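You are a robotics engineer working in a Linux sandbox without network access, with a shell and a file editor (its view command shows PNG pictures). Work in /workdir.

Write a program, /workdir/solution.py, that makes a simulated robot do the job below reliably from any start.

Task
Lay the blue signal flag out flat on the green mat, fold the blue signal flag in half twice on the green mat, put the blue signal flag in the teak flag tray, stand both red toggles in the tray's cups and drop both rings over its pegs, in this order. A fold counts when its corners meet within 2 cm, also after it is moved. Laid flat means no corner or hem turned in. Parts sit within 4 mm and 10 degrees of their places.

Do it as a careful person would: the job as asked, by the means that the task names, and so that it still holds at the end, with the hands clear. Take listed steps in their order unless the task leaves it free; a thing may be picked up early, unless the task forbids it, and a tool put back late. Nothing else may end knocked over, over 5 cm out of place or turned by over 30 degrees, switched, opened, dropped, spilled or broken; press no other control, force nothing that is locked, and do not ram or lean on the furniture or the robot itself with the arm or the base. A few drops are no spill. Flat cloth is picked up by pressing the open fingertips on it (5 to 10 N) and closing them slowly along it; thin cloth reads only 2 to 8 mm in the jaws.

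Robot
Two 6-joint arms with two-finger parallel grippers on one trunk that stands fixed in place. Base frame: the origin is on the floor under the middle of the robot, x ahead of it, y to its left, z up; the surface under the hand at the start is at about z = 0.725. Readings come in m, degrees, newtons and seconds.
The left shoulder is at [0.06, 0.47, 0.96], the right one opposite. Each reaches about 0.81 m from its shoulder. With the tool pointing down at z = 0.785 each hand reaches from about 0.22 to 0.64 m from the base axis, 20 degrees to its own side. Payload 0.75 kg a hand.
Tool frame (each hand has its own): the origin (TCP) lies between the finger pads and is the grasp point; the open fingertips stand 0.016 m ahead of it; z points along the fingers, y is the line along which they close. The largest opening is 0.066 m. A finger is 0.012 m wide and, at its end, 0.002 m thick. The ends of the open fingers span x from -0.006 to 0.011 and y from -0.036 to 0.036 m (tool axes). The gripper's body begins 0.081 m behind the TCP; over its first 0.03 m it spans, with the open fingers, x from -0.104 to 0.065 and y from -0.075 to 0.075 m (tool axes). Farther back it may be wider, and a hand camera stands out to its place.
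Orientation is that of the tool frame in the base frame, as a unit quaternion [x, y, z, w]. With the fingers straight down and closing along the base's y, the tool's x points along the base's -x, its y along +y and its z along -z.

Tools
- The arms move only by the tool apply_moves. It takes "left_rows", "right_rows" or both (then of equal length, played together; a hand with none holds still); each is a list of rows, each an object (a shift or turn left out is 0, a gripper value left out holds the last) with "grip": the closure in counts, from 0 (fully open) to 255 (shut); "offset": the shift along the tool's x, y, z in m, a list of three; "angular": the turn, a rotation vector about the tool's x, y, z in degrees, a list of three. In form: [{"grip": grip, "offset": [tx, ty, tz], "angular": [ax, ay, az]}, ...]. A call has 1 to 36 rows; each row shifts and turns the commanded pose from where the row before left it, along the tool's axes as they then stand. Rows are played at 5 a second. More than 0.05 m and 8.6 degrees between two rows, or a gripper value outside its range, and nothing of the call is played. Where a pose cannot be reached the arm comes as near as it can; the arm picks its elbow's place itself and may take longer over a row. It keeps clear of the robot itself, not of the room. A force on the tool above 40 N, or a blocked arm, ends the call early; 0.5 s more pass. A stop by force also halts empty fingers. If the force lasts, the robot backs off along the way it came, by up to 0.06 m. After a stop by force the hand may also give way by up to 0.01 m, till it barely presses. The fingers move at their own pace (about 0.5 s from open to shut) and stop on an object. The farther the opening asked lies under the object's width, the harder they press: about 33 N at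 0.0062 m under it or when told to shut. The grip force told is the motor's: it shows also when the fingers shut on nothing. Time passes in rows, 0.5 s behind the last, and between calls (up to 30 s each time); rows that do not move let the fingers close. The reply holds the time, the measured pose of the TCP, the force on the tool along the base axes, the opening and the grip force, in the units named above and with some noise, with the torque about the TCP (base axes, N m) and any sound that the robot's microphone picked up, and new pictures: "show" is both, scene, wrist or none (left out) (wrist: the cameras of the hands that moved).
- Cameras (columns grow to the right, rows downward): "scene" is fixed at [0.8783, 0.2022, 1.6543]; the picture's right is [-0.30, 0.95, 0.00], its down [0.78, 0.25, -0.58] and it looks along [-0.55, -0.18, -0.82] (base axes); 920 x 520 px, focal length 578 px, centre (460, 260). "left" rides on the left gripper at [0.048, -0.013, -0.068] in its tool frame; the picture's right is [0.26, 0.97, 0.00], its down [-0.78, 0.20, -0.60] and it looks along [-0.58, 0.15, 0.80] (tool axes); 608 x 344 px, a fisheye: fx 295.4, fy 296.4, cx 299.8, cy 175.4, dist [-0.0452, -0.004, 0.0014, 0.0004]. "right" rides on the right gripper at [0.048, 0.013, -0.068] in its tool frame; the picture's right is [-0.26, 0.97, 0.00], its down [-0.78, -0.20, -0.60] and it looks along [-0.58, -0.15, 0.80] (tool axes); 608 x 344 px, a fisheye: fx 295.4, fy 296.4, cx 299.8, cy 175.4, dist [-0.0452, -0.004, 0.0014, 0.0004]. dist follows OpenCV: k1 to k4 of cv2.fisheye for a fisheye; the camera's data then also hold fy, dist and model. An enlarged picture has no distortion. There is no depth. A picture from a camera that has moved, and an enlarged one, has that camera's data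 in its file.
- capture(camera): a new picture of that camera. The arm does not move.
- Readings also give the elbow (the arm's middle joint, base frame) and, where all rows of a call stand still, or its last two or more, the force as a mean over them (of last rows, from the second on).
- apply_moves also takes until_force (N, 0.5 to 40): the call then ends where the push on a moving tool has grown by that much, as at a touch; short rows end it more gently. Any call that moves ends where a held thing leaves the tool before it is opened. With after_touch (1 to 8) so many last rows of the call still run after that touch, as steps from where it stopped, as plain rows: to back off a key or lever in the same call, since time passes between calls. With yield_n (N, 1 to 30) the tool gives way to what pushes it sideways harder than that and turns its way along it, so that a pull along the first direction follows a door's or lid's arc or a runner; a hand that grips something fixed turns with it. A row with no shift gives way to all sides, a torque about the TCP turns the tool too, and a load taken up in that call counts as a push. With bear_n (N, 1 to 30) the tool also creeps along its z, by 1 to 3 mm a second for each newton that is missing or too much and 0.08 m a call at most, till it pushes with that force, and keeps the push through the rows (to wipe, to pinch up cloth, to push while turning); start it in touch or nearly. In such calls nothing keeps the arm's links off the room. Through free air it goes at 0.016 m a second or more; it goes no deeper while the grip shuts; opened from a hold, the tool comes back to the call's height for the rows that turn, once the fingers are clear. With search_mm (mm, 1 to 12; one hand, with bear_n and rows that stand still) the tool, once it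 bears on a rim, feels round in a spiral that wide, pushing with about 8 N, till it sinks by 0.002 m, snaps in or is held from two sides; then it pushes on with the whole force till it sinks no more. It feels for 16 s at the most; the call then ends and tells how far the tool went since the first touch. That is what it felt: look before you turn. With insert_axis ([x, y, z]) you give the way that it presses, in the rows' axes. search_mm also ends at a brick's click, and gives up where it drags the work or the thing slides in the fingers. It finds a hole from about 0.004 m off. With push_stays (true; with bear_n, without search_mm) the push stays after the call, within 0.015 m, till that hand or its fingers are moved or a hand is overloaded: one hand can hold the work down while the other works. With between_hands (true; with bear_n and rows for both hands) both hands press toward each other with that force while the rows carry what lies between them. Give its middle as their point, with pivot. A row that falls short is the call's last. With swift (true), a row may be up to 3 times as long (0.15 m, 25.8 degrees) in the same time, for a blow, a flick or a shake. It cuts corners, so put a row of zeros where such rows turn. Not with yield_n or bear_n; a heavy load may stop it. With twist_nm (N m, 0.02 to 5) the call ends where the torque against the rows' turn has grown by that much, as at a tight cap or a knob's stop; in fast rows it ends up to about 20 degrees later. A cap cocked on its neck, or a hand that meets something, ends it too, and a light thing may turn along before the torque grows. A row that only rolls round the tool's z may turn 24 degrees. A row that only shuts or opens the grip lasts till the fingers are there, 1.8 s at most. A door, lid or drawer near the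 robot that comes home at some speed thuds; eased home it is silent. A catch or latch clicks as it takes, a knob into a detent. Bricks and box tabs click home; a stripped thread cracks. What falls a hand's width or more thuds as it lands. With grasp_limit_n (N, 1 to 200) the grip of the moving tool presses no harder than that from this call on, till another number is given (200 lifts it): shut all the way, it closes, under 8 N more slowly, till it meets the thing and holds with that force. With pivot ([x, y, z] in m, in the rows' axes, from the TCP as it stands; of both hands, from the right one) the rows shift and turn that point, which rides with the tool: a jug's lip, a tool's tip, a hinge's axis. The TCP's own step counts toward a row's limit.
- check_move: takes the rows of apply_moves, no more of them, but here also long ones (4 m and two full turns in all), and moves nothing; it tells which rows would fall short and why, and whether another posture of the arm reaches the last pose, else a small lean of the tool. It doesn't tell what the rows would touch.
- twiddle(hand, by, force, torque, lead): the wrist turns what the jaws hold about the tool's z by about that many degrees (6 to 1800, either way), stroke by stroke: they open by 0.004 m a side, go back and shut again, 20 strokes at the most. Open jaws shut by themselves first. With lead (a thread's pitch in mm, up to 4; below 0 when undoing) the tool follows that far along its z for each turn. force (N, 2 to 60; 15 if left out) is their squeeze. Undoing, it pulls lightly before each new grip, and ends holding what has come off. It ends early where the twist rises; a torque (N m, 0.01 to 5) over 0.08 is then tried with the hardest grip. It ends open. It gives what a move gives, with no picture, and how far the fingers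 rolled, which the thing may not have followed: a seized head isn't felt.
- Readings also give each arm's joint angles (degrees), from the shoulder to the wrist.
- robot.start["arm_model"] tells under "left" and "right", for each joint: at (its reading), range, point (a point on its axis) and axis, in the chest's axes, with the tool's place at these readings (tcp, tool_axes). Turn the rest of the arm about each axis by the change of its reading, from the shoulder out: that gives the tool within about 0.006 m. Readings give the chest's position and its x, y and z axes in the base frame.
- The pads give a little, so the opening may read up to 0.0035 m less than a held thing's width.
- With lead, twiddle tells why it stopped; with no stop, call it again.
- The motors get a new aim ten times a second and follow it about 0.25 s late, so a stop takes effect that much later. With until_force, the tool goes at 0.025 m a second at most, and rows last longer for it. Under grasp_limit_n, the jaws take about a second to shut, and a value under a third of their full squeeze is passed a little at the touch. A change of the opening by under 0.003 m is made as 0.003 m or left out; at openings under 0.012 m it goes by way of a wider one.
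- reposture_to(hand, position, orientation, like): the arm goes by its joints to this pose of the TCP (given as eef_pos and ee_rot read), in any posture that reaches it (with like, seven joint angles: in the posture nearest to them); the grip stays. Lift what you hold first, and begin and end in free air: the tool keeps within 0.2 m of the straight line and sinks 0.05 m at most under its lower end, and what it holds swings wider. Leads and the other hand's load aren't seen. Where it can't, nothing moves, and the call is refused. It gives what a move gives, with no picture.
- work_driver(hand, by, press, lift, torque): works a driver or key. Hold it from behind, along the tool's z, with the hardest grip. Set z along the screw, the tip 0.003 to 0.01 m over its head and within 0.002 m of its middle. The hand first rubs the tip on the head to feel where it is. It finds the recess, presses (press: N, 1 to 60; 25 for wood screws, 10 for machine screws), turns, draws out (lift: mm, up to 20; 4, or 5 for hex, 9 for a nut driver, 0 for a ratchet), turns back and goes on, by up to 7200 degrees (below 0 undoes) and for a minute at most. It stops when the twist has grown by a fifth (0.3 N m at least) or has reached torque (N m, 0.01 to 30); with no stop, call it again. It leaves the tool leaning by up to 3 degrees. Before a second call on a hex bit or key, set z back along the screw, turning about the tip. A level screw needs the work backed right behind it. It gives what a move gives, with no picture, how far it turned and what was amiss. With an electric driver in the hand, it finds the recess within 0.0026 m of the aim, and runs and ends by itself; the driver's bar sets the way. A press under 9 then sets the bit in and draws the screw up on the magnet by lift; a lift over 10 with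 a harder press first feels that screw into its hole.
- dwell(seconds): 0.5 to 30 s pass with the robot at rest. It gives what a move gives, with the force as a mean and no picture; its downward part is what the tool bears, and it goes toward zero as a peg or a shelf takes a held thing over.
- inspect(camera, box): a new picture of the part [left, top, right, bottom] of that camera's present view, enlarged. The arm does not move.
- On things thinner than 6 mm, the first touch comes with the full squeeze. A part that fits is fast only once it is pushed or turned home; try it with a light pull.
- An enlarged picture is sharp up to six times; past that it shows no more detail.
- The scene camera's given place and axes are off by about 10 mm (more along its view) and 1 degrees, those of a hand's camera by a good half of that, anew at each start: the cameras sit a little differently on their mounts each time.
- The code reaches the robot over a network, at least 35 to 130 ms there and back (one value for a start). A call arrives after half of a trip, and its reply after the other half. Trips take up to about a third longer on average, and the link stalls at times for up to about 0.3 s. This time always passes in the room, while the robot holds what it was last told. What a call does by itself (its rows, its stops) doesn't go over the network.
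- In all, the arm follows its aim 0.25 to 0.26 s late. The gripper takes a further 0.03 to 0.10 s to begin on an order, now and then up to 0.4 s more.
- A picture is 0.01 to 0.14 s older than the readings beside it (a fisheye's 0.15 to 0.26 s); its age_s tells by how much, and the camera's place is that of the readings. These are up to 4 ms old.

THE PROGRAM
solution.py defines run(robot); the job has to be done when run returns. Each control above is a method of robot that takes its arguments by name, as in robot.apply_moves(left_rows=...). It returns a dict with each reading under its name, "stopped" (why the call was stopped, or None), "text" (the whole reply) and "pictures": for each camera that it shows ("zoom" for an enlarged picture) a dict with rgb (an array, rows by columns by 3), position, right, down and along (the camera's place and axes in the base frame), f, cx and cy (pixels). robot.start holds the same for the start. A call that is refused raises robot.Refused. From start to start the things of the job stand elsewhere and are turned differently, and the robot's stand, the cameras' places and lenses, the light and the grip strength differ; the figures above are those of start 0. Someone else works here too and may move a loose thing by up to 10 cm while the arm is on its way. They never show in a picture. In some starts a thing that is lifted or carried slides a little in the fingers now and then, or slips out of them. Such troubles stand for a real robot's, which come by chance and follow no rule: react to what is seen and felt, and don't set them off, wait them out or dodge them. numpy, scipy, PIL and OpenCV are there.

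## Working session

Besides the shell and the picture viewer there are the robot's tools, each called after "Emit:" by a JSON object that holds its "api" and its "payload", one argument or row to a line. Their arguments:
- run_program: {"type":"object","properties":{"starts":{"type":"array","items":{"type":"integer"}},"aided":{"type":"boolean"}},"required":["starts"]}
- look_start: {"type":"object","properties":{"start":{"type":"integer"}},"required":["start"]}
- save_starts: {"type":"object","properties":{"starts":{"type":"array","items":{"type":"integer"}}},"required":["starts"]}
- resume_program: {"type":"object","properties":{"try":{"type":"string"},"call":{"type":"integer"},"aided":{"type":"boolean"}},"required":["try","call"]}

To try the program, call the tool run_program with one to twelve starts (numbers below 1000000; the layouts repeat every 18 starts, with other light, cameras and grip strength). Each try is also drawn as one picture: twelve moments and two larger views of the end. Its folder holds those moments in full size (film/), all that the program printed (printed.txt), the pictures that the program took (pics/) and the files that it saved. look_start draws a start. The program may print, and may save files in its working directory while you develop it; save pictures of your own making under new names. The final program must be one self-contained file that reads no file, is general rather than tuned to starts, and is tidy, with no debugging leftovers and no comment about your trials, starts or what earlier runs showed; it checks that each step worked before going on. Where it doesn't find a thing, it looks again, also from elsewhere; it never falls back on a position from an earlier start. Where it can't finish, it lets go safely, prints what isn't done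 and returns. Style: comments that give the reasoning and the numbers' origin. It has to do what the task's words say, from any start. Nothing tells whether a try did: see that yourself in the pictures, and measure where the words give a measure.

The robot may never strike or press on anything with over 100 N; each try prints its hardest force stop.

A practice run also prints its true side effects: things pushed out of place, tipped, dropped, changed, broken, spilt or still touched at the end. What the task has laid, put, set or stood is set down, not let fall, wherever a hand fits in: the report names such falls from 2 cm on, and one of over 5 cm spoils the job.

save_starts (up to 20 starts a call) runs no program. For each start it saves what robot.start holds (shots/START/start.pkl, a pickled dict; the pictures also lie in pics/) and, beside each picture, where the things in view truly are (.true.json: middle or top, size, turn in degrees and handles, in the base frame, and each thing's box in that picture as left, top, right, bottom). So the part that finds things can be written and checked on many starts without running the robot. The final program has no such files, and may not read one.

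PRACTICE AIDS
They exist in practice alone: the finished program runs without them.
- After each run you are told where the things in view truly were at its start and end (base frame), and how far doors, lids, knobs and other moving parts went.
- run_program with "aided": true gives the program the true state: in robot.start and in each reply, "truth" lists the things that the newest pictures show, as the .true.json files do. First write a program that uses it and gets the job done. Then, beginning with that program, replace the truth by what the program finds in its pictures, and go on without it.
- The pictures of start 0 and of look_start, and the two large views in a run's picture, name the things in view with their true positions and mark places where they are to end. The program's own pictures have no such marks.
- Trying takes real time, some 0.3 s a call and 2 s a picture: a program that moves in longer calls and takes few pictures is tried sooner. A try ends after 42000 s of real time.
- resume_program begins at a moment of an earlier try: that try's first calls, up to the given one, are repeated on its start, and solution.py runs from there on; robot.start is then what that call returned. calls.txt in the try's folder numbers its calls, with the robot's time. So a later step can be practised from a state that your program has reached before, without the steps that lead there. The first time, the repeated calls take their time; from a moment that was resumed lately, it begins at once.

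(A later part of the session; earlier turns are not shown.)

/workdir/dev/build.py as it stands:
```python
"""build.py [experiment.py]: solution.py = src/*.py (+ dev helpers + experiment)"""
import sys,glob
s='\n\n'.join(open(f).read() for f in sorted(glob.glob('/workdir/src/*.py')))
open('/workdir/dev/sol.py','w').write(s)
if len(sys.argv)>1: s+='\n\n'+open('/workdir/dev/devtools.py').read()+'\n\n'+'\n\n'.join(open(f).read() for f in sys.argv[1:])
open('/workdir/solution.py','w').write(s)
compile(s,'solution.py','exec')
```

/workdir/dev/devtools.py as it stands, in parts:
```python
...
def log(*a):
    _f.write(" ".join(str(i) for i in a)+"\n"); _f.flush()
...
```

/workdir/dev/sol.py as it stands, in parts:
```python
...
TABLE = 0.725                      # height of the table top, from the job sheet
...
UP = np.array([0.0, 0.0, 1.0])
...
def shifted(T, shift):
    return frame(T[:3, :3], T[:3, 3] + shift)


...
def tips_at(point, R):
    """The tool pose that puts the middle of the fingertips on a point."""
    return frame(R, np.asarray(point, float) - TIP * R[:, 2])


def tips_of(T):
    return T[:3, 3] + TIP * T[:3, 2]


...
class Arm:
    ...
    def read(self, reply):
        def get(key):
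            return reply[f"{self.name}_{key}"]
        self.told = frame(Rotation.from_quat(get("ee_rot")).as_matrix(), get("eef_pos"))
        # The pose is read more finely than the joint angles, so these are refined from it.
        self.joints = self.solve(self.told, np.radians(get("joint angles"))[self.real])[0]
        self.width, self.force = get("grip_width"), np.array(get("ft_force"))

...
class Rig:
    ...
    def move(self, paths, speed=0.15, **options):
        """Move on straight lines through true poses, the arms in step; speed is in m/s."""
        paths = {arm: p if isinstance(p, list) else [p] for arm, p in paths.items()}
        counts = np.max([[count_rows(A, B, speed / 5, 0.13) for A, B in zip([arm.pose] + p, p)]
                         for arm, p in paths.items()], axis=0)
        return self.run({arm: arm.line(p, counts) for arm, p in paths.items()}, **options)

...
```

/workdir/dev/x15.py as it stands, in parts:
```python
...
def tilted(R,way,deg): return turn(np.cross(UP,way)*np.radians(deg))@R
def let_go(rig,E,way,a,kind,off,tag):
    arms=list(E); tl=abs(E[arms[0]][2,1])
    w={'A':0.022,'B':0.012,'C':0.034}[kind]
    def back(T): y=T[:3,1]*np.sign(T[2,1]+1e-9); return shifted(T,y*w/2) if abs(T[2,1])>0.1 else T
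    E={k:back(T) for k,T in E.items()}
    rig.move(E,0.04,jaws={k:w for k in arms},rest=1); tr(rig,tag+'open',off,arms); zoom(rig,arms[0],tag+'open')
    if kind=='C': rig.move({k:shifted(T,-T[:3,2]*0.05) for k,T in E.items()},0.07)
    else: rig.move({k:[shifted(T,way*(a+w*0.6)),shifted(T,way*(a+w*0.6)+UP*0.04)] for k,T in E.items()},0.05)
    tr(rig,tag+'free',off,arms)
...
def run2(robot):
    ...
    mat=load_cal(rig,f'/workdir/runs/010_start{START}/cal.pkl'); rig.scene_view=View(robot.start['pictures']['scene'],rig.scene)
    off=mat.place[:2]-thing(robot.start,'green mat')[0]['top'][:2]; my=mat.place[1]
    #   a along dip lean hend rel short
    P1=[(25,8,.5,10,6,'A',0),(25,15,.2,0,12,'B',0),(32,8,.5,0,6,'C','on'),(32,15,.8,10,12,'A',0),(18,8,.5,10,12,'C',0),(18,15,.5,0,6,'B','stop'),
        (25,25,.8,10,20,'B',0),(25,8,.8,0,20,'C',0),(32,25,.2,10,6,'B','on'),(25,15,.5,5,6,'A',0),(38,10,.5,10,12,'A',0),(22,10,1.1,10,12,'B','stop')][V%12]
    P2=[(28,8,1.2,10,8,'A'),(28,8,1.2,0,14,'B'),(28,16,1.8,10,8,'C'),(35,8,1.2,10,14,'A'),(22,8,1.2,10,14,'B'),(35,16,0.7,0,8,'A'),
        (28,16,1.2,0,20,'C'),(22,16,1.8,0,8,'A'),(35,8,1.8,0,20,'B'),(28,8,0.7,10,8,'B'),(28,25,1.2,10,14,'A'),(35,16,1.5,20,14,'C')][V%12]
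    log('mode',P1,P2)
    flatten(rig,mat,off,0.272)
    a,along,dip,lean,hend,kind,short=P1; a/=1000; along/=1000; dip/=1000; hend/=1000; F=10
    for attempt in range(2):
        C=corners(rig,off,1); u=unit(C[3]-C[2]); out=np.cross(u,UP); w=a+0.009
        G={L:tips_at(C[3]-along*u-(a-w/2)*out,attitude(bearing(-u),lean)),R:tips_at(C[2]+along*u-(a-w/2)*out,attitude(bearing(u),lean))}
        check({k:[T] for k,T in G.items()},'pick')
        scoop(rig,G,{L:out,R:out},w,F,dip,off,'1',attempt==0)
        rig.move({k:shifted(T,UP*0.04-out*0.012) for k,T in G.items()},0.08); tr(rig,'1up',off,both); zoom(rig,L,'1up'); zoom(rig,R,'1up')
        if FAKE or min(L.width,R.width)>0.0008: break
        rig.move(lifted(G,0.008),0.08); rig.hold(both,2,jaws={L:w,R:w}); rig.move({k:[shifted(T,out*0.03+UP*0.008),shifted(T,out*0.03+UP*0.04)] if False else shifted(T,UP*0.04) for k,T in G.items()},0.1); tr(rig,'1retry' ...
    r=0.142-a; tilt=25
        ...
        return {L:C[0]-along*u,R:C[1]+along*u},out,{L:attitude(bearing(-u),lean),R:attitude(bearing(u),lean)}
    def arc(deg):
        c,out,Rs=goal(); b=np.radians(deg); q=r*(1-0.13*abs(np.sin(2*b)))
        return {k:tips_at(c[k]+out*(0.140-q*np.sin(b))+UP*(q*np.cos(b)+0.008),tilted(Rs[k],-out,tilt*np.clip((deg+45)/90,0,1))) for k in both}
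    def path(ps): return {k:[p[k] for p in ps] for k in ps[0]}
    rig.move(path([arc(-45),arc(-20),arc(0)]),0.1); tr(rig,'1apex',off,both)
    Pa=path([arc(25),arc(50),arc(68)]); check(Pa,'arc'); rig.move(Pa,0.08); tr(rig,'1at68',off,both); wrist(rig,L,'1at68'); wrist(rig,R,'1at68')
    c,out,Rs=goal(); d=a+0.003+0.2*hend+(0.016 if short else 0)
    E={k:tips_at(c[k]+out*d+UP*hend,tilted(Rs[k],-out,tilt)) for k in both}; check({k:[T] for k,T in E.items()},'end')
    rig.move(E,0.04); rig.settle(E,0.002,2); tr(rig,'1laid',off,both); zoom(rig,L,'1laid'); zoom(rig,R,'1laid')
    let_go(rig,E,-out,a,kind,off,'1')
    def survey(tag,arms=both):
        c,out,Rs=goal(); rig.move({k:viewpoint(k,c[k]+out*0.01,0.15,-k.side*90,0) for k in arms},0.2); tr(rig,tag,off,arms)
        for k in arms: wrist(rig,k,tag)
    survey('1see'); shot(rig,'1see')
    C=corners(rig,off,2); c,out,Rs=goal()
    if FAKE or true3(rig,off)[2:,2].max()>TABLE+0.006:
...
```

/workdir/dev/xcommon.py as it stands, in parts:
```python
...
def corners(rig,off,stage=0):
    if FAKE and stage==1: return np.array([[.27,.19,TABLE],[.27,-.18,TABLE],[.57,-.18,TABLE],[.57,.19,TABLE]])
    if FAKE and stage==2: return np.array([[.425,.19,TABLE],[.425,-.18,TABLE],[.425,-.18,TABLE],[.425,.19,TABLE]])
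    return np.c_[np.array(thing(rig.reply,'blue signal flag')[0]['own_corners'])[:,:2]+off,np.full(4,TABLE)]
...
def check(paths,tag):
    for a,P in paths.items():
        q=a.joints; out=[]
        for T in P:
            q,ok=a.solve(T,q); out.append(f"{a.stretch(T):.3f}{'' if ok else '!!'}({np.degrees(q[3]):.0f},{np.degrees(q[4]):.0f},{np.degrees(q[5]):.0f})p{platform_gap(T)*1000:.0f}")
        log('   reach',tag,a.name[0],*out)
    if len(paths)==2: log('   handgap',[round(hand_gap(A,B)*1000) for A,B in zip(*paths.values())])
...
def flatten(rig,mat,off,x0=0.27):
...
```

```bash
cd /workdir; python3 - <<'E'
s=open('dev/x15.py').read()
s=s.replace("flatten(rig,mat,off,0.272)","flatten(rig,mat,off,0.28)")
s=s.replace("""    else: rig.move({k:[shifted(T,way*(a+w*0.6)),shifted(T,way*(a+w*0.6)+UP*0.04)] for k,T in E.items()},0.05)""",
"""    else:
        S={k:tips_at(tips_of(T)+way*(a+w*0.6),tilted(T[:3,:3],way,-17)) for k,T in E.items()}; check({k:[T] for k,T in S.items()},'sweep')
        rig.move({k:[T,shifted(T,UP*0.04)] for k,T in S.items()},0.05)""")
s=s.replace("""    E={k:tips_at(c[k]+out*d+UP*hend,tilted(Rs[k],-out,tilt)) for k in both}; check""","""    while True:
        E={k:tips_at(c[k]+out*d+UP*hend,tilted(Rs[k],-out,tilt)) for k in both}
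        if min(map(platform_gap,E.values()))>0.02 or tilt<5: break
        tilt-=3
    log('tilt',tilt); check""")
open('dev/x15.py','w').write(s)
s=open('dev/xcommon.py').read()
s=s.replace("np.array([[.27,.19,TABLE],[.27,-.18,TABLE],[.57,-.18,TABLE],[.57,.19,TABLE]])","np.array([[.28,.19,TABLE],[.28,-.18,TABLE],[.58,-.18,TABLE],[.58,.19,TABLE]])")
open('dev/xcommon.py','w').write(s)
E
python3 dev/build.py dev/xcommon.py dev/x15.py; for s in 0 36 90; do python3 dev/fake.py $s 2>&1 | tail -3; grep -E "reach|tilt" /tmp/fake_start$s/log.txt | tail -14; done
```

```text
t 61.40000000000039
   reach pick l 0.570(10,64,-68)p316
   reach pick r 0.575(10,65,-67)p316
   reach arc l 0.357(-15,26,-34)p84 0.317(-46,18,3)p43 0.304(-64,16,23)p22
   reach arc r 0.364(-15,27,-33)p84 0.325(-45,19,2)p43 0.312(-61,17,21)p22
tilt 16
   reach end l 0.316(-38,10,-2)p23
   reach end r 0.324(-36,12,-4)p23
   reach sweep l 0.337(18,25,-58)p27
   reach sweep r 0.345(17,26,-56)p27
   reach arc2 l 0.469(-16,74,70)p85 0.529(-18,87,71)p39 0.556(-18,88,71)p29
   reach end2 l 0.566(-18,86,72)p29
   reach sweep l 0.538(-13,66,74)p29
t 69.20000000000043
   reach pick l 0.585(-0,73,-61)p313
   reach pick r 0.590(-0,75,-60)p313
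   reach arc l 0.385(-24,38,-23)p88 0.349(-42,32,0)p49 0.338(-48,29,10)p29
   reach arc r 0.392(-24,39,-22)p88 0.358(-41,33,0)p49 0.346(-47,30,9)p29
tilt 25
   reach end l 0.342(-58,25,20)p34
   reach end r 0.350(-55,26,19)p34
   reach arc2 l 0.469(-16,74,70)p85 0.529(-18,87,71)p39 0.556(-18,88,71)p29
   reach end2 l 0.566(-18,86,72)p29
unreachable right [ 0.5745 -0.1591  0.7816]
unreachable right [ 0.5745 -0.1591  0.7816]
t 73.70000000000044
   reach pick l 0.594(-0,77,-60)p320
   reach pick r 0.599!!(-0,79,-59)p320
   reach arc l 0.389(-23,41,-23)p83 0.351(-40,34,0)p41 0.338(-47,31,11)p18
   reach arc r 0.397(-23,42,-22)p83 0.359(-39,35,0)p41 0.347(-45,32,10)p18
tilt 25
   reach end l 0.341(-57,26,22)p20
   reach end r 0.349(-55,27,20)p20
   reach sweep l 0.361(-13,30,-24)p27
   reach sweep r 0.370(-13,31,-24)p27
   reach arc2 l 0.484(-8,79,63)p86 0.540(-10,91,66)p47 0.566(-10,93,67)p47
   reach end2 l 0.575(-10,91,68)p47
   reach sweep l 0.553(-3,72,67)p47
```

```bash
cd /workdir; python3 - <<'E'
s=open('dev/x15.py').read()
s=s.replace("flatten(rig,mat,off,0.28)","flatten(rig,mat,off,0.275)")
s=s.replace("hend/=1000; F=10\n","hend/=1000; F=10; lean={10:6,0:0,5:3}[lean]\n")
open('dev/x15.py','w').write(s)
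E
python3 dev/build.py dev/xcommon.py dev/x15.py; python3 dev/fake.py 0 | tail -2
```

```text
t 61.20000000000039
```

Emit:
{"api": "run_program", "payload": {
  "starts": [0,18,36,54,72,90,108,126,144,162,180,198],
  "aided": true
}}

```text
start 0: the program ran to its end; ended at 156 s after 149 calls; force stops 0; side effects: none; picture: runs/020_start0/film.png
truly, at the start (base frame, m): blue signal flag middle [0.416, 0.02, 0.732], its own corners [[0.277, 0.141, 0.725], [0.268, -0.113, 0.736], [0.568, -0.105, 0.725], [0.572, 0.09, 0.727]], 63% lying open; green mat top [0.415, 0.005, 0.725], turned -90.0 degrees; teak flag tray inside top [0.408, -0.359, 0.731], turned -66.0 degrees; teak flag tray middle [0.385, -0.369, 0.741], turned -66.0 degrees; flag toggle middle [0.268, 0.445, 0.747], turned 27.0 degrees; halyard ring middle [0.282, 0.4, 0.735], turned -65.0 degrees; flag toggle middle [0.329, 0.341, 0.756], turned -42.0 degrees; halyard ring middle [0.374, 0.336, 0.737], turned -177.0 degrees; toggle board middle [0.314, 0.325, 0.733], turned -98.0 degrees
truly, at the end (base frame, m): blue signal flag middle [0.367, 0.076, 0.729], its own corners [[0.32, 0.205, 0.735], [0.313, -0.107, 0.727], [0.33, -0.099, 0.731], [0.358, 0.189, 0.727]], 38% lying open; green mat top [0.415, 0.005, 0.725], turned -90.0 degrees; teak flag tray inside top [0.408, -0.359, 0.731], turned -66.0 degrees; teak flag tray middle [0.385, -0.369, 0.741], turned -66.0 degrees; flag toggle middle [0.268, 0.445, 0.747], turned 27.0 degrees; halyard ring middle [0.282, 0.4, 0.735], turned -65.0 degrees; flag toggle middle [0.329, 0.341, 0.756], turned -42.0 degrees; halyard ring middle [0.374, 0.336, 0.737], turned -177.0 degrees; toggle board middle [0.314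, 0.325, 0.733], turned -98.0 degrees

start 18: the program ran to its end; ended at 90 s after 94 calls; force stops 0; side effects: none; picture: runs/020_start18/film.png
truly, at the start (base frame, m): blue signal flag middle [0.416, 0.02, 0.732], its own corners [[0.277, 0.141, 0.725], [0.268, -0.113, 0.736], [0.568, -0.105, 0.725], [0.572, 0.09, 0.727]], 63% lying open; green mat top [0.415, 0.005, 0.725], turned -90.0 degrees; teak flag tray inside top [0.408, -0.359, 0.731], turned -66.0 degrees; teak flag tray middle [0.385, -0.369, 0.741], turned -66.0 degrees; flag toggle middle [0.268, 0.445, 0.747], turned 27.0 degrees; halyard ring middle [0.282, 0.4, 0.735], turned -65.0 degrees; flag toggle middle [0.329, 0.341, 0.756], turned -42.0 degrees; halyard ring middle [0.374, 0.336, 0.737], turned -177.0 degrees; toggle board middle [0.314, 0.325, 0.733], turned -98.0 degrees
truly, at the end (base frame, m): blue signal flag middle [0.311, 0.085, 0.733], its own corners [[0.253, 0.03, 0.736], [0.259, -0.006, 0.731], [0.275, 0.001, 0.729], [0.274, 0.005, 0.74]], 23% lying open; green mat top [0.415, 0.005, 0.725], turned -90.0 degrees; teak flag tray inside top [0.408, -0.359, 0.731], turned -66.0 degrees; teak flag tray middle [0.385, -0.369, 0.741], turned -66.0 degrees; flag toggle middle [0.268, 0.445, 0.747], turned 27.0 degrees; halyard ring middle [0.282, 0.4, 0.735], turned -65.0 degrees; flag toggle middle [0.329, 0.341, 0.756], turned -42.0 degrees; halyard ring middle [0.374, 0.336, 0.737], turned -177.0 degrees; toggle board middle [0.314, 0.325, 0.733], turned -98.0 degrees

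start 36: the program ran to its end; ended at 115 s after 123 calls; force stops 0; side effects: none; picture: runs/020_start36/film.png
truly, at the start (base frame, m): blue signal flag middle [0.416, 0.02, 0.732], its own corners [[0.277, 0.141, 0.725], [0.268, -0.113, 0.736], [0.568, -0.105, 0.725], [0.572, 0.09, 0.727]], 63% lying open; green mat top [0.415, 0.005, 0.725], turned -90.0 degrees; teak flag tray inside top [0.408, -0.359, 0.731], turned -66.0 degrees; teak flag tray middle [0.385, -0.369, 0.741], turned -66.0 degrees; flag toggle middle [0.268, 0.445, 0.747], turned 27.0 degrees; halyard ring middle [0.282, 0.4, 0.735], turned -65.0 degrees; flag toggle middle [0.329, 0.341, 0.756], turned -42.0 degrees; halyard ring middle [0.374, 0.336, 0.737], turned -177.0 degrees; toggle board middle [0.314, 0.325, 0.733], turned -98.0 degrees
truly, at the end (base frame, m): blue signal flag middle [0.337, 0.088, 0.732], its own corners [[0.303, 0.049, 0.73], [0.283, -0.002, 0.73], [0.311, 0.002, 0.732], [0.312, 0.029, 0.736]], 24% lying open; green mat top [0.415, 0.005, 0.725], turned -90.0 degrees; teak flag tray inside top [0.408, -0.359, 0.731], turned -66.0 degrees; teak flag tray middle [0.385, -0.369, 0.741], turned -66.0 degrees; flag toggle middle [0.268, 0.445, 0.747], turned 27.0 degrees; halyard ring middle [0.282, 0.4, 0.735], turned -65.0 degrees; flag toggle middle [0.329, 0.341, 0.756], turned -42.0 degrees; halyard ring middle [0.374, 0.336, 0.737], turned -177.0 degrees; toggle board middle [0.314, 0.325, 0.733], turned -98.0 degrees

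start 54: the program ran to its end; ended at 95 s after 103 calls; force stops 0; side effects: none; picture: runs/020_start54/film.png
truly, at the start (base frame, m): blue signal flag middle [0.416, 0.02, 0.732], its own corners [[0.277, 0.141, 0.725], [0.268, -0.113, 0.736], [0.568, -0.105, 0.725], [0.572, 0.09, 0.727]], 63% lying open; green mat top [0.415, 0.005, 0.725], turned -90.0 degrees; teak flag tray inside top [0.408, -0.359, 0.731], turned -66.0 degrees; teak flag tray middle [0.385, -0.369, 0.741], turned -66.0 degrees; flag toggle middle [0.268, 0.445, 0.747], turned 27.0 degrees; halyard ring middle [0.282, 0.4, 0.735], turned -65.0 degrees; flag toggle middle [0.329, 0.341, 0.756], turned -42.0 degrees; halyard ring middle [0.374, 0.336, 0.737], turned -177.0 degrees; toggle board middle [0.314, 0.325, 0.733], turned -98.0 degrees
truly, at the end (base frame, m): blue signal flag middle [0.33, 0.082, 0.732], its own corners [[0.277, 0.041, 0.736], [0.264, -0.002, 0.73], [0.3, 0.0, 0.736], [0.294, 0.025, 0.738]], 23% lying open; green mat top [0.415, 0.005, 0.725], turned -90.0 degrees; teak flag tray inside top [0.408, -0.359, 0.731], turned -66.0 degrees; teak flag tray middle [0.385, -0.369, 0.741], turned -66.0 degrees; flag toggle middle [0.268, 0.445, 0.747], turned 27.0 degrees; halyard ring middle [0.282, 0.4, 0.735], turned -65.0 degrees; flag toggle middle [0.329, 0.341, 0.756], turned -42.0 degrees; halyard ring middle [0.374, 0.336, 0.737], turned -177.0 degrees; toggle board middle [0.314, 0.325, 0.733], turned -98.0 degrees

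start 72: the program ran to its end; ended at 166 s after 150 calls; force stops 0; side effects: none; picture: runs/020_start72/film.png
truly, at the start (base frame, m): blue signal flag middle [0.416, 0.02, 0.732], its own corners [[0.277, 0.141, 0.725], [0.268, -0.113, 0.736], [0.568, -0.105, 0.725], [0.572, 0.09, 0.727]], 63% lying open; green mat top [0.415, 0.005, 0.725], turned -90.0 degrees; teak flag tray inside top [0.408, -0.359, 0.731], turned -66.0 degrees; teak flag tray middle [0.385, -0.369, 0.741], turned -66.0 degrees; flag toggle middle [0.268, 0.445, 0.747], turned 27.0 degrees; halyard ring middle [0.282, 0.4, 0.735], turned -65.0 degrees; flag toggle middle [0.329, 0.341, 0.756], turned -42.0 degrees; halyard ring middle [0.374, 0.336, 0.737], turned -177.0 degrees; toggle board middle [0.314, 0.325, 0.733], turned -98.0 degrees
truly, at the end (base frame, m): blue signal flag middle [0.459, 0.042, 0.728], its own corners [[0.286, 0.205, 0.725], [0.348, -0.165, 0.735], [0.583, -0.125, 0.728], [0.537, 0.22, 0.73]], 87% lying open; green mat top [0.415, 0.005, 0.725], turned -90.0 degrees; teak flag tray inside top [0.408, -0.359, 0.731], turned -66.0 degrees; teak flag tray middle [0.385, -0.369, 0.741], turned -66.0 degrees; flag toggle middle [0.268, 0.445, 0.747], turned 27.0 degrees; halyard ring middle [0.282, 0.4, 0.735], turned -65.0 degrees; flag toggle middle [0.329, 0.341, 0.756], turned -42.0 degrees; halyard ring middle [0.374, 0.336, 0.737], turned -177.0 degrees; toggle board middle [0.314, 0.325, 0.733], turned -98.0 degrees

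start 90: the program ran to its end; ended at 154 s after 166 calls; force stops 0; side effects: none; picture: runs/020_start90/film.png
truly, at the start (base frame, m): blue signal flag middle [0.416, 0.02, 0.732], its own corners [[0.277, 0.141, 0.725], [0.268, -0.113, 0.736], [0.568, -0.105, 0.725], [0.572, 0.09, 0.727]], 63% lying open; green mat top [0.415, 0.005, 0.725], turned -90.0 degrees; teak flag tray inside top [0.408, -0.359, 0.731], turned -66.0 degrees; teak flag tray middle [0.385, -0.369, 0.741], turned -66.0 degrees; flag toggle middle [0.268, 0.445, 0.747], turned 27.0 degrees; halyard ring middle [0.282, 0.4, 0.735], turned -65.0 degrees; flag toggle middle [0.329, 0.341, 0.756], turned -42.0 degrees; halyard ring middle [0.374, 0.336, 0.737], turned -177.0 degrees; toggle board middle [0.314, 0.325, 0.733], turned -98.0 degrees
truly, at the end (base frame, m): blue signal flag middle [0.36, 0.06, 0.731], its own corners [[0.263, 0.039, 0.733], [0.283, 0.007, 0.728], [0.337, -0.009, 0.728], [0.336, -0.017, 0.725]], 22% lying open; green mat top [0.415, 0.005, 0.725], turned -90.0 degrees; teak flag tray inside top [0.408, -0.359, 0.731], turned -66.0 degrees; teak flag tray middle [0.385, -0.369, 0.741], turned -66.0 degrees; flag toggle middle [0.268, 0.445, 0.747], turned 27.0 degrees; halyard ring middle [0.282, 0.4, 0.735], turned -65.0 degrees; flag toggle middle [0.329, 0.341, 0.756], turned -42.0 degrees; halyard ring middle [0.374, 0.336, 0.737], turned -177.0 degrees; toggle board middle [0.314, 0.325, 0.733], turned -98.0 degrees

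start 108: the program ran to its end; ended at 128 s after 129 calls; force stops 0; side effects: none; picture: runs/020_start108/film.png
truly, at the start (base frame, m): blue signal flag middle [0.416, 0.02, 0.732], its own corners [[0.277, 0.141, 0.725], [0.268, -0.113, 0.736], [0.568, -0.105, 0.725], [0.572, 0.09, 0.727]], 63% lying open; green mat top [0.415, 0.005, 0.725], turned -90.0 degrees; teak flag tray inside top [0.408, -0.359, 0.731], turned -66.0 degrees; teak flag tray middle [0.385, -0.369, 0.741], turned -66.0 degrees; flag toggle middle [0.268, 0.445, 0.747], turned 27.0 degrees; halyard ring middle [0.282, 0.4, 0.735], turned -65.0 degrees; flag toggle middle [0.329, 0.341, 0.756], turned -42.0 degrees; halyard ring middle [0.374, 0.336, 0.737], turned -177.0 degrees; toggle board middle [0.314, 0.325, 0.733], turned -98.0 degrees
truly, at the end (base frame, m): blue signal flag middle [0.37, 0.055, 0.731], its own corners [[0.317, 0.067, 0.735], [0.312, -0.018, 0.729], [0.331, -0.009, 0.726], [0.327, 0.045, 0.729]], 20% lying open; green mat top [0.415, 0.005, 0.725], turned -90.0 degrees; teak flag tray inside top [0.408, -0.359, 0.731], turned -66.0 degrees; teak flag tray middle [0.385, -0.369, 0.741], turned -66.0 degrees; flag toggle middle [0.268, 0.445, 0.747], turned 27.0 degrees; halyard ring middle [0.282, 0.4, 0.735], turned -65.0 degrees; flag toggle middle [0.329, 0.341, 0.756], turned -42.0 degrees; halyard ring middle [0.374, 0.336, 0.737], turned -177.0 degrees; toggle board middle [0.314, 0.325, 0.733], turned -98.0 degrees

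start 126: the program ran to its end; ended at 119 s after 115 calls; force stops 0; side effects: none; picture: runs/020_start126/film.png
truly, at the start (base frame, m): blue signal flag middle [0.416, 0.02, 0.732], its own corners [[0.277, 0.141, 0.725], [0.268, -0.113, 0.736], [0.568, -0.105, 0.725], [0.572, 0.09, 0.727]], 63% lying open; green mat top [0.415, 0.005, 0.725], turned -90.0 degrees; teak flag tray inside top [0.408, -0.359, 0.731], turned -66.0 degrees; teak flag tray middle [0.385, -0.369, 0.741], turned -66.0 degrees; flag toggle middle [0.268, 0.445, 0.747], turned 27.0 degrees; halyard ring middle [0.282, 0.4, 0.735], turned -65.0 degrees; flag toggle middle [0.329, 0.341, 0.756], turned -42.0 degrees; halyard ring middle [0.374, 0.336, 0.737], turned -177.0 degrees; toggle board middle [0.314, 0.325, 0.733], turned -98.0 degrees
truly, at the end (base frame, m): blue signal flag middle [0.371, 0.056, 0.731], its own corners [[0.312, -0.037, 0.725], [0.319, -0.013, 0.725], [0.344, -0.007, 0.728], [0.317, -0.037, 0.732]], 24% lying open; green mat top [0.415, 0.005, 0.725], turned -90.0 degrees; teak flag tray inside top [0.408, -0.359, 0.731], turned -66.0 degrees; teak flag tray middle [0.385, -0.369, 0.741], turned -66.0 degrees; flag toggle middle [0.268, 0.445, 0.747], turned 27.0 degrees; halyard ring middle [0.282, 0.4, 0.735], turned -65.0 degrees; flag toggle middle [0.329, 0.341, 0.756], turned -42.0 degrees; halyard ring middle [0.374, 0.336, 0.737], turned -177.0 degrees; toggle board middle [0.314, 0.325, 0.733], turned -98.0 degrees

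start 144: the program ran to its end; ended at 109 s after 117 calls; force stops 0; side effects: none; picture: runs/020_start144/film.png
truly, at the start (base frame, m): blue signal flag middle [0.416, 0.02, 0.732], its own corners [[0.277, 0.141, 0.725], [0.268, -0.113, 0.736], [0.568, -0.105, 0.725], [0.572, 0.09, 0.727]], 63% lying open; green mat top [0.415, 0.005, 0.725], turned -90.0 degrees; teak flag tray inside top [0.408, -0.359, 0.731], turned -66.0 degrees; teak flag tray middle [0.385, -0.369, 0.741], turned -66.0 degrees; flag toggle middle [0.268, 0.445, 0.747], turned 27.0 degrees; halyard ring middle [0.282, 0.4, 0.735], turned -65.0 degrees; flag toggle middle [0.329, 0.341, 0.756], turned -42.0 degrees; halyard ring middle [0.374, 0.336, 0.737], turned -177.0 degrees; toggle board middle [0.314, 0.325, 0.733], turned -98.0 degrees
truly, at the end (base frame, m): blue signal flag middle [0.326, 0.092, 0.736], its own corners [[0.281, 0.032, 0.733], [0.29, -0.007, 0.733], [0.301, -0.004, 0.732], [0.298, 0.026, 0.73]], 22% lying open; green mat top [0.415, 0.005, 0.725], turned -90.0 degrees; teak flag tray inside top [0.408, -0.359, 0.731], turned -66.0 degrees; teak flag tray middle [0.385, -0.369, 0.741], turned -66.0 degrees; flag toggle middle [0.268, 0.445, 0.747], turned 27.0 degrees; halyard ring middle [0.282, 0.4, 0.735], turned -65.0 degrees; flag toggle middle [0.329, 0.341, 0.756], turned -42.0 degrees; halyard ring middle [0.374, 0.336, 0.737], turned -177.0 degrees; toggle board middle [0.314, 0.325, 0.733], turned -98.0 degrees

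start 162: the program ran to its end; ended at 104 s after 101 calls; force stops 0; side effects: none; picture: runs/020_start162/film.png
truly, at the start (base frame, m): blue signal flag middle [0.416, 0.02, 0.732], its own corners [[0.277, 0.141, 0.725], [0.268, -0.113, 0.736], [0.568, -0.105, 0.725], [0.572, 0.09, 0.727]], 63% lying open; green mat top [0.415, 0.005, 0.725], turned -90.0 degrees; teak flag tray inside top [0.408, -0.359, 0.731], turned -66.0 degrees; teak flag tray middle [0.385, -0.369, 0.741], turned -66.0 degrees; flag toggle middle [0.268, 0.445, 0.747], turned 27.0 degrees; halyard ring middle [0.282, 0.4, 0.735], turned -65.0 degrees; flag toggle middle [0.329, 0.341, 0.756], turned -42.0 degrees; halyard ring middle [0.374, 0.336, 0.737], turned -177.0 degrees; toggle board middle [0.314, 0.325, 0.733], turned -98.0 degrees
truly, at the end (base frame, m): blue signal flag middle [0.32, 0.088, 0.733], its own corners [[0.274, 0.018, 0.737], [0.272, -0.015, 0.731], [0.287, -0.009, 0.729], [0.319, 0.006, 0.728]], 23% lying open; green mat top [0.415, 0.005, 0.725], turned -90.0 degrees; teak flag tray inside top [0.408, -0.359, 0.731], turned -66.0 degrees; teak flag tray middle [0.385, -0.369, 0.741], turned -66.0 degrees; flag toggle middle [0.268, 0.445, 0.747], turned 27.0 degrees; halyard ring middle [0.282, 0.4, 0.735], turned -65.0 degrees; flag toggle middle [0.329, 0.341, 0.756], turned -42.0 degrees; halyard ring middle [0.374, 0.336, 0.737], turned -177.0 degrees; toggle board middle [0.314, 0.325, 0.733], turned -98.0 degrees

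start 180: the program ran to its end; ended at 96 s after 102 calls; force stops 0; side effects: none; picture: runs/020_start180/film.png
truly, at the start (base frame, m): blue signal flag middle [0.416, 0.02, 0.732], its own corners [[0.277, 0.141, 0.725], [0.268, -0.113, 0.736], [0.568, -0.105, 0.725], [0.572, 0.09, 0.727]], 63% lying open; green mat top [0.415, 0.005, 0.725], turned -90.0 degrees; teak flag tray inside top [0.408, -0.359, 0.731], turned -66.0 degrees; teak flag tray middle [0.385, -0.369, 0.741], turned -66.0 degrees; flag toggle middle [0.268, 0.445, 0.747], turned 27.0 degrees; halyard ring middle [0.282, 0.4, 0.735], turned -65.0 degrees; flag toggle middle [0.329, 0.341, 0.756], turned -42.0 degrees; halyard ring middle [0.374, 0.336, 0.737], turned -177.0 degrees; toggle board middle [0.314, 0.325, 0.733], turned -98.0 degrees
truly, at the end (base frame, m): blue signal flag middle [0.341, 0.103, 0.734], its own corners [[0.282, 0.197, 0.742], [0.282, -0.01, 0.73], [0.31, -0.001, 0.736], [0.319, 0.009, 0.736]], 26% lying open; green mat top [0.415, 0.005, 0.725], turned -90.0 degrees; teak flag tray inside top [0.408, -0.359, 0.731], turned -66.0 degrees; teak flag tray middle [0.385, -0.369, 0.741], turned -66.0 degrees; flag toggle middle [0.268, 0.445, 0.747], turned 27.0 degrees; halyard ring middle [0.282, 0.4, 0.735], turned -65.0 degrees; flag toggle middle [0.329, 0.341, 0.756], turned -42.0 degrees; halyard ring middle [0.374, 0.336, 0.737], turned -177.0 degrees; toggle board middle [0.314, 0.325, 0.733], turned -98.0 degrees

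start 198: the program ran to its end; ended at 153 s after 154 calls; force stops 0; side effects: none; picture: runs/020_start198/film.png
truly, at the start (base frame, m): blue signal flag middle [0.416, 0.02, 0.732], its own corners [[0.277, 0.141, 0.725], [0.268, -0.113, 0.736], [0.568, -0.105, 0.725], [0.572, 0.09, 0.727]], 63% lying open; green mat top [0.415, 0.005, 0.725], turned -90.0 degrees; teak flag tray inside top [0.408, -0.359, 0.731], turned -66.0 degrees; teak flag tray middle [0.385, -0.369, 0.741], turned -66.0 degrees; flag toggle middle [0.268, 0.445, 0.747], turned 27.0 degrees; halyard ring middle [0.282, 0.4, 0.735], turned -65.0 degrees; flag toggle middle [0.329, 0.341, 0.756], turned -42.0 degrees; halyard ring middle [0.374, 0.336, 0.737], turned -177.0 degrees; toggle board middle [0.314, 0.325, 0.733], turned -98.0 degrees
truly, at the end (base frame, m): blue signal flag middle [0.347, 0.069, 0.731], its own corners [[0.277, 0.03, 0.743], [0.303, -0.01, 0.729], [0.324, -0.009, 0.731], [0.298, -0.003, 0.744]], 23% lying open; green mat top [0.415, 0.005, 0.725], turned -90.0 degrees; teak flag tray inside top [0.408, -0.359, 0.731], turned -66.0 degrees; teak flag tray middle [0.385, -0.369, 0.741], turned -66.0 degrees; flag toggle middle [0.268, 0.445, 0.747], turned 27.0 degrees; halyard ring middle [0.282, 0.4, 0.735], turned -65.0 degrees; flag toggle middle [0.329, 0.341, 0.756], turned -42.0 degrees; halyard ring middle [0.374, 0.336, 0.737], turned -177.0 degrees; toggle board middle [0.314, 0.325, 0.733], turned -98.0 degrees
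```

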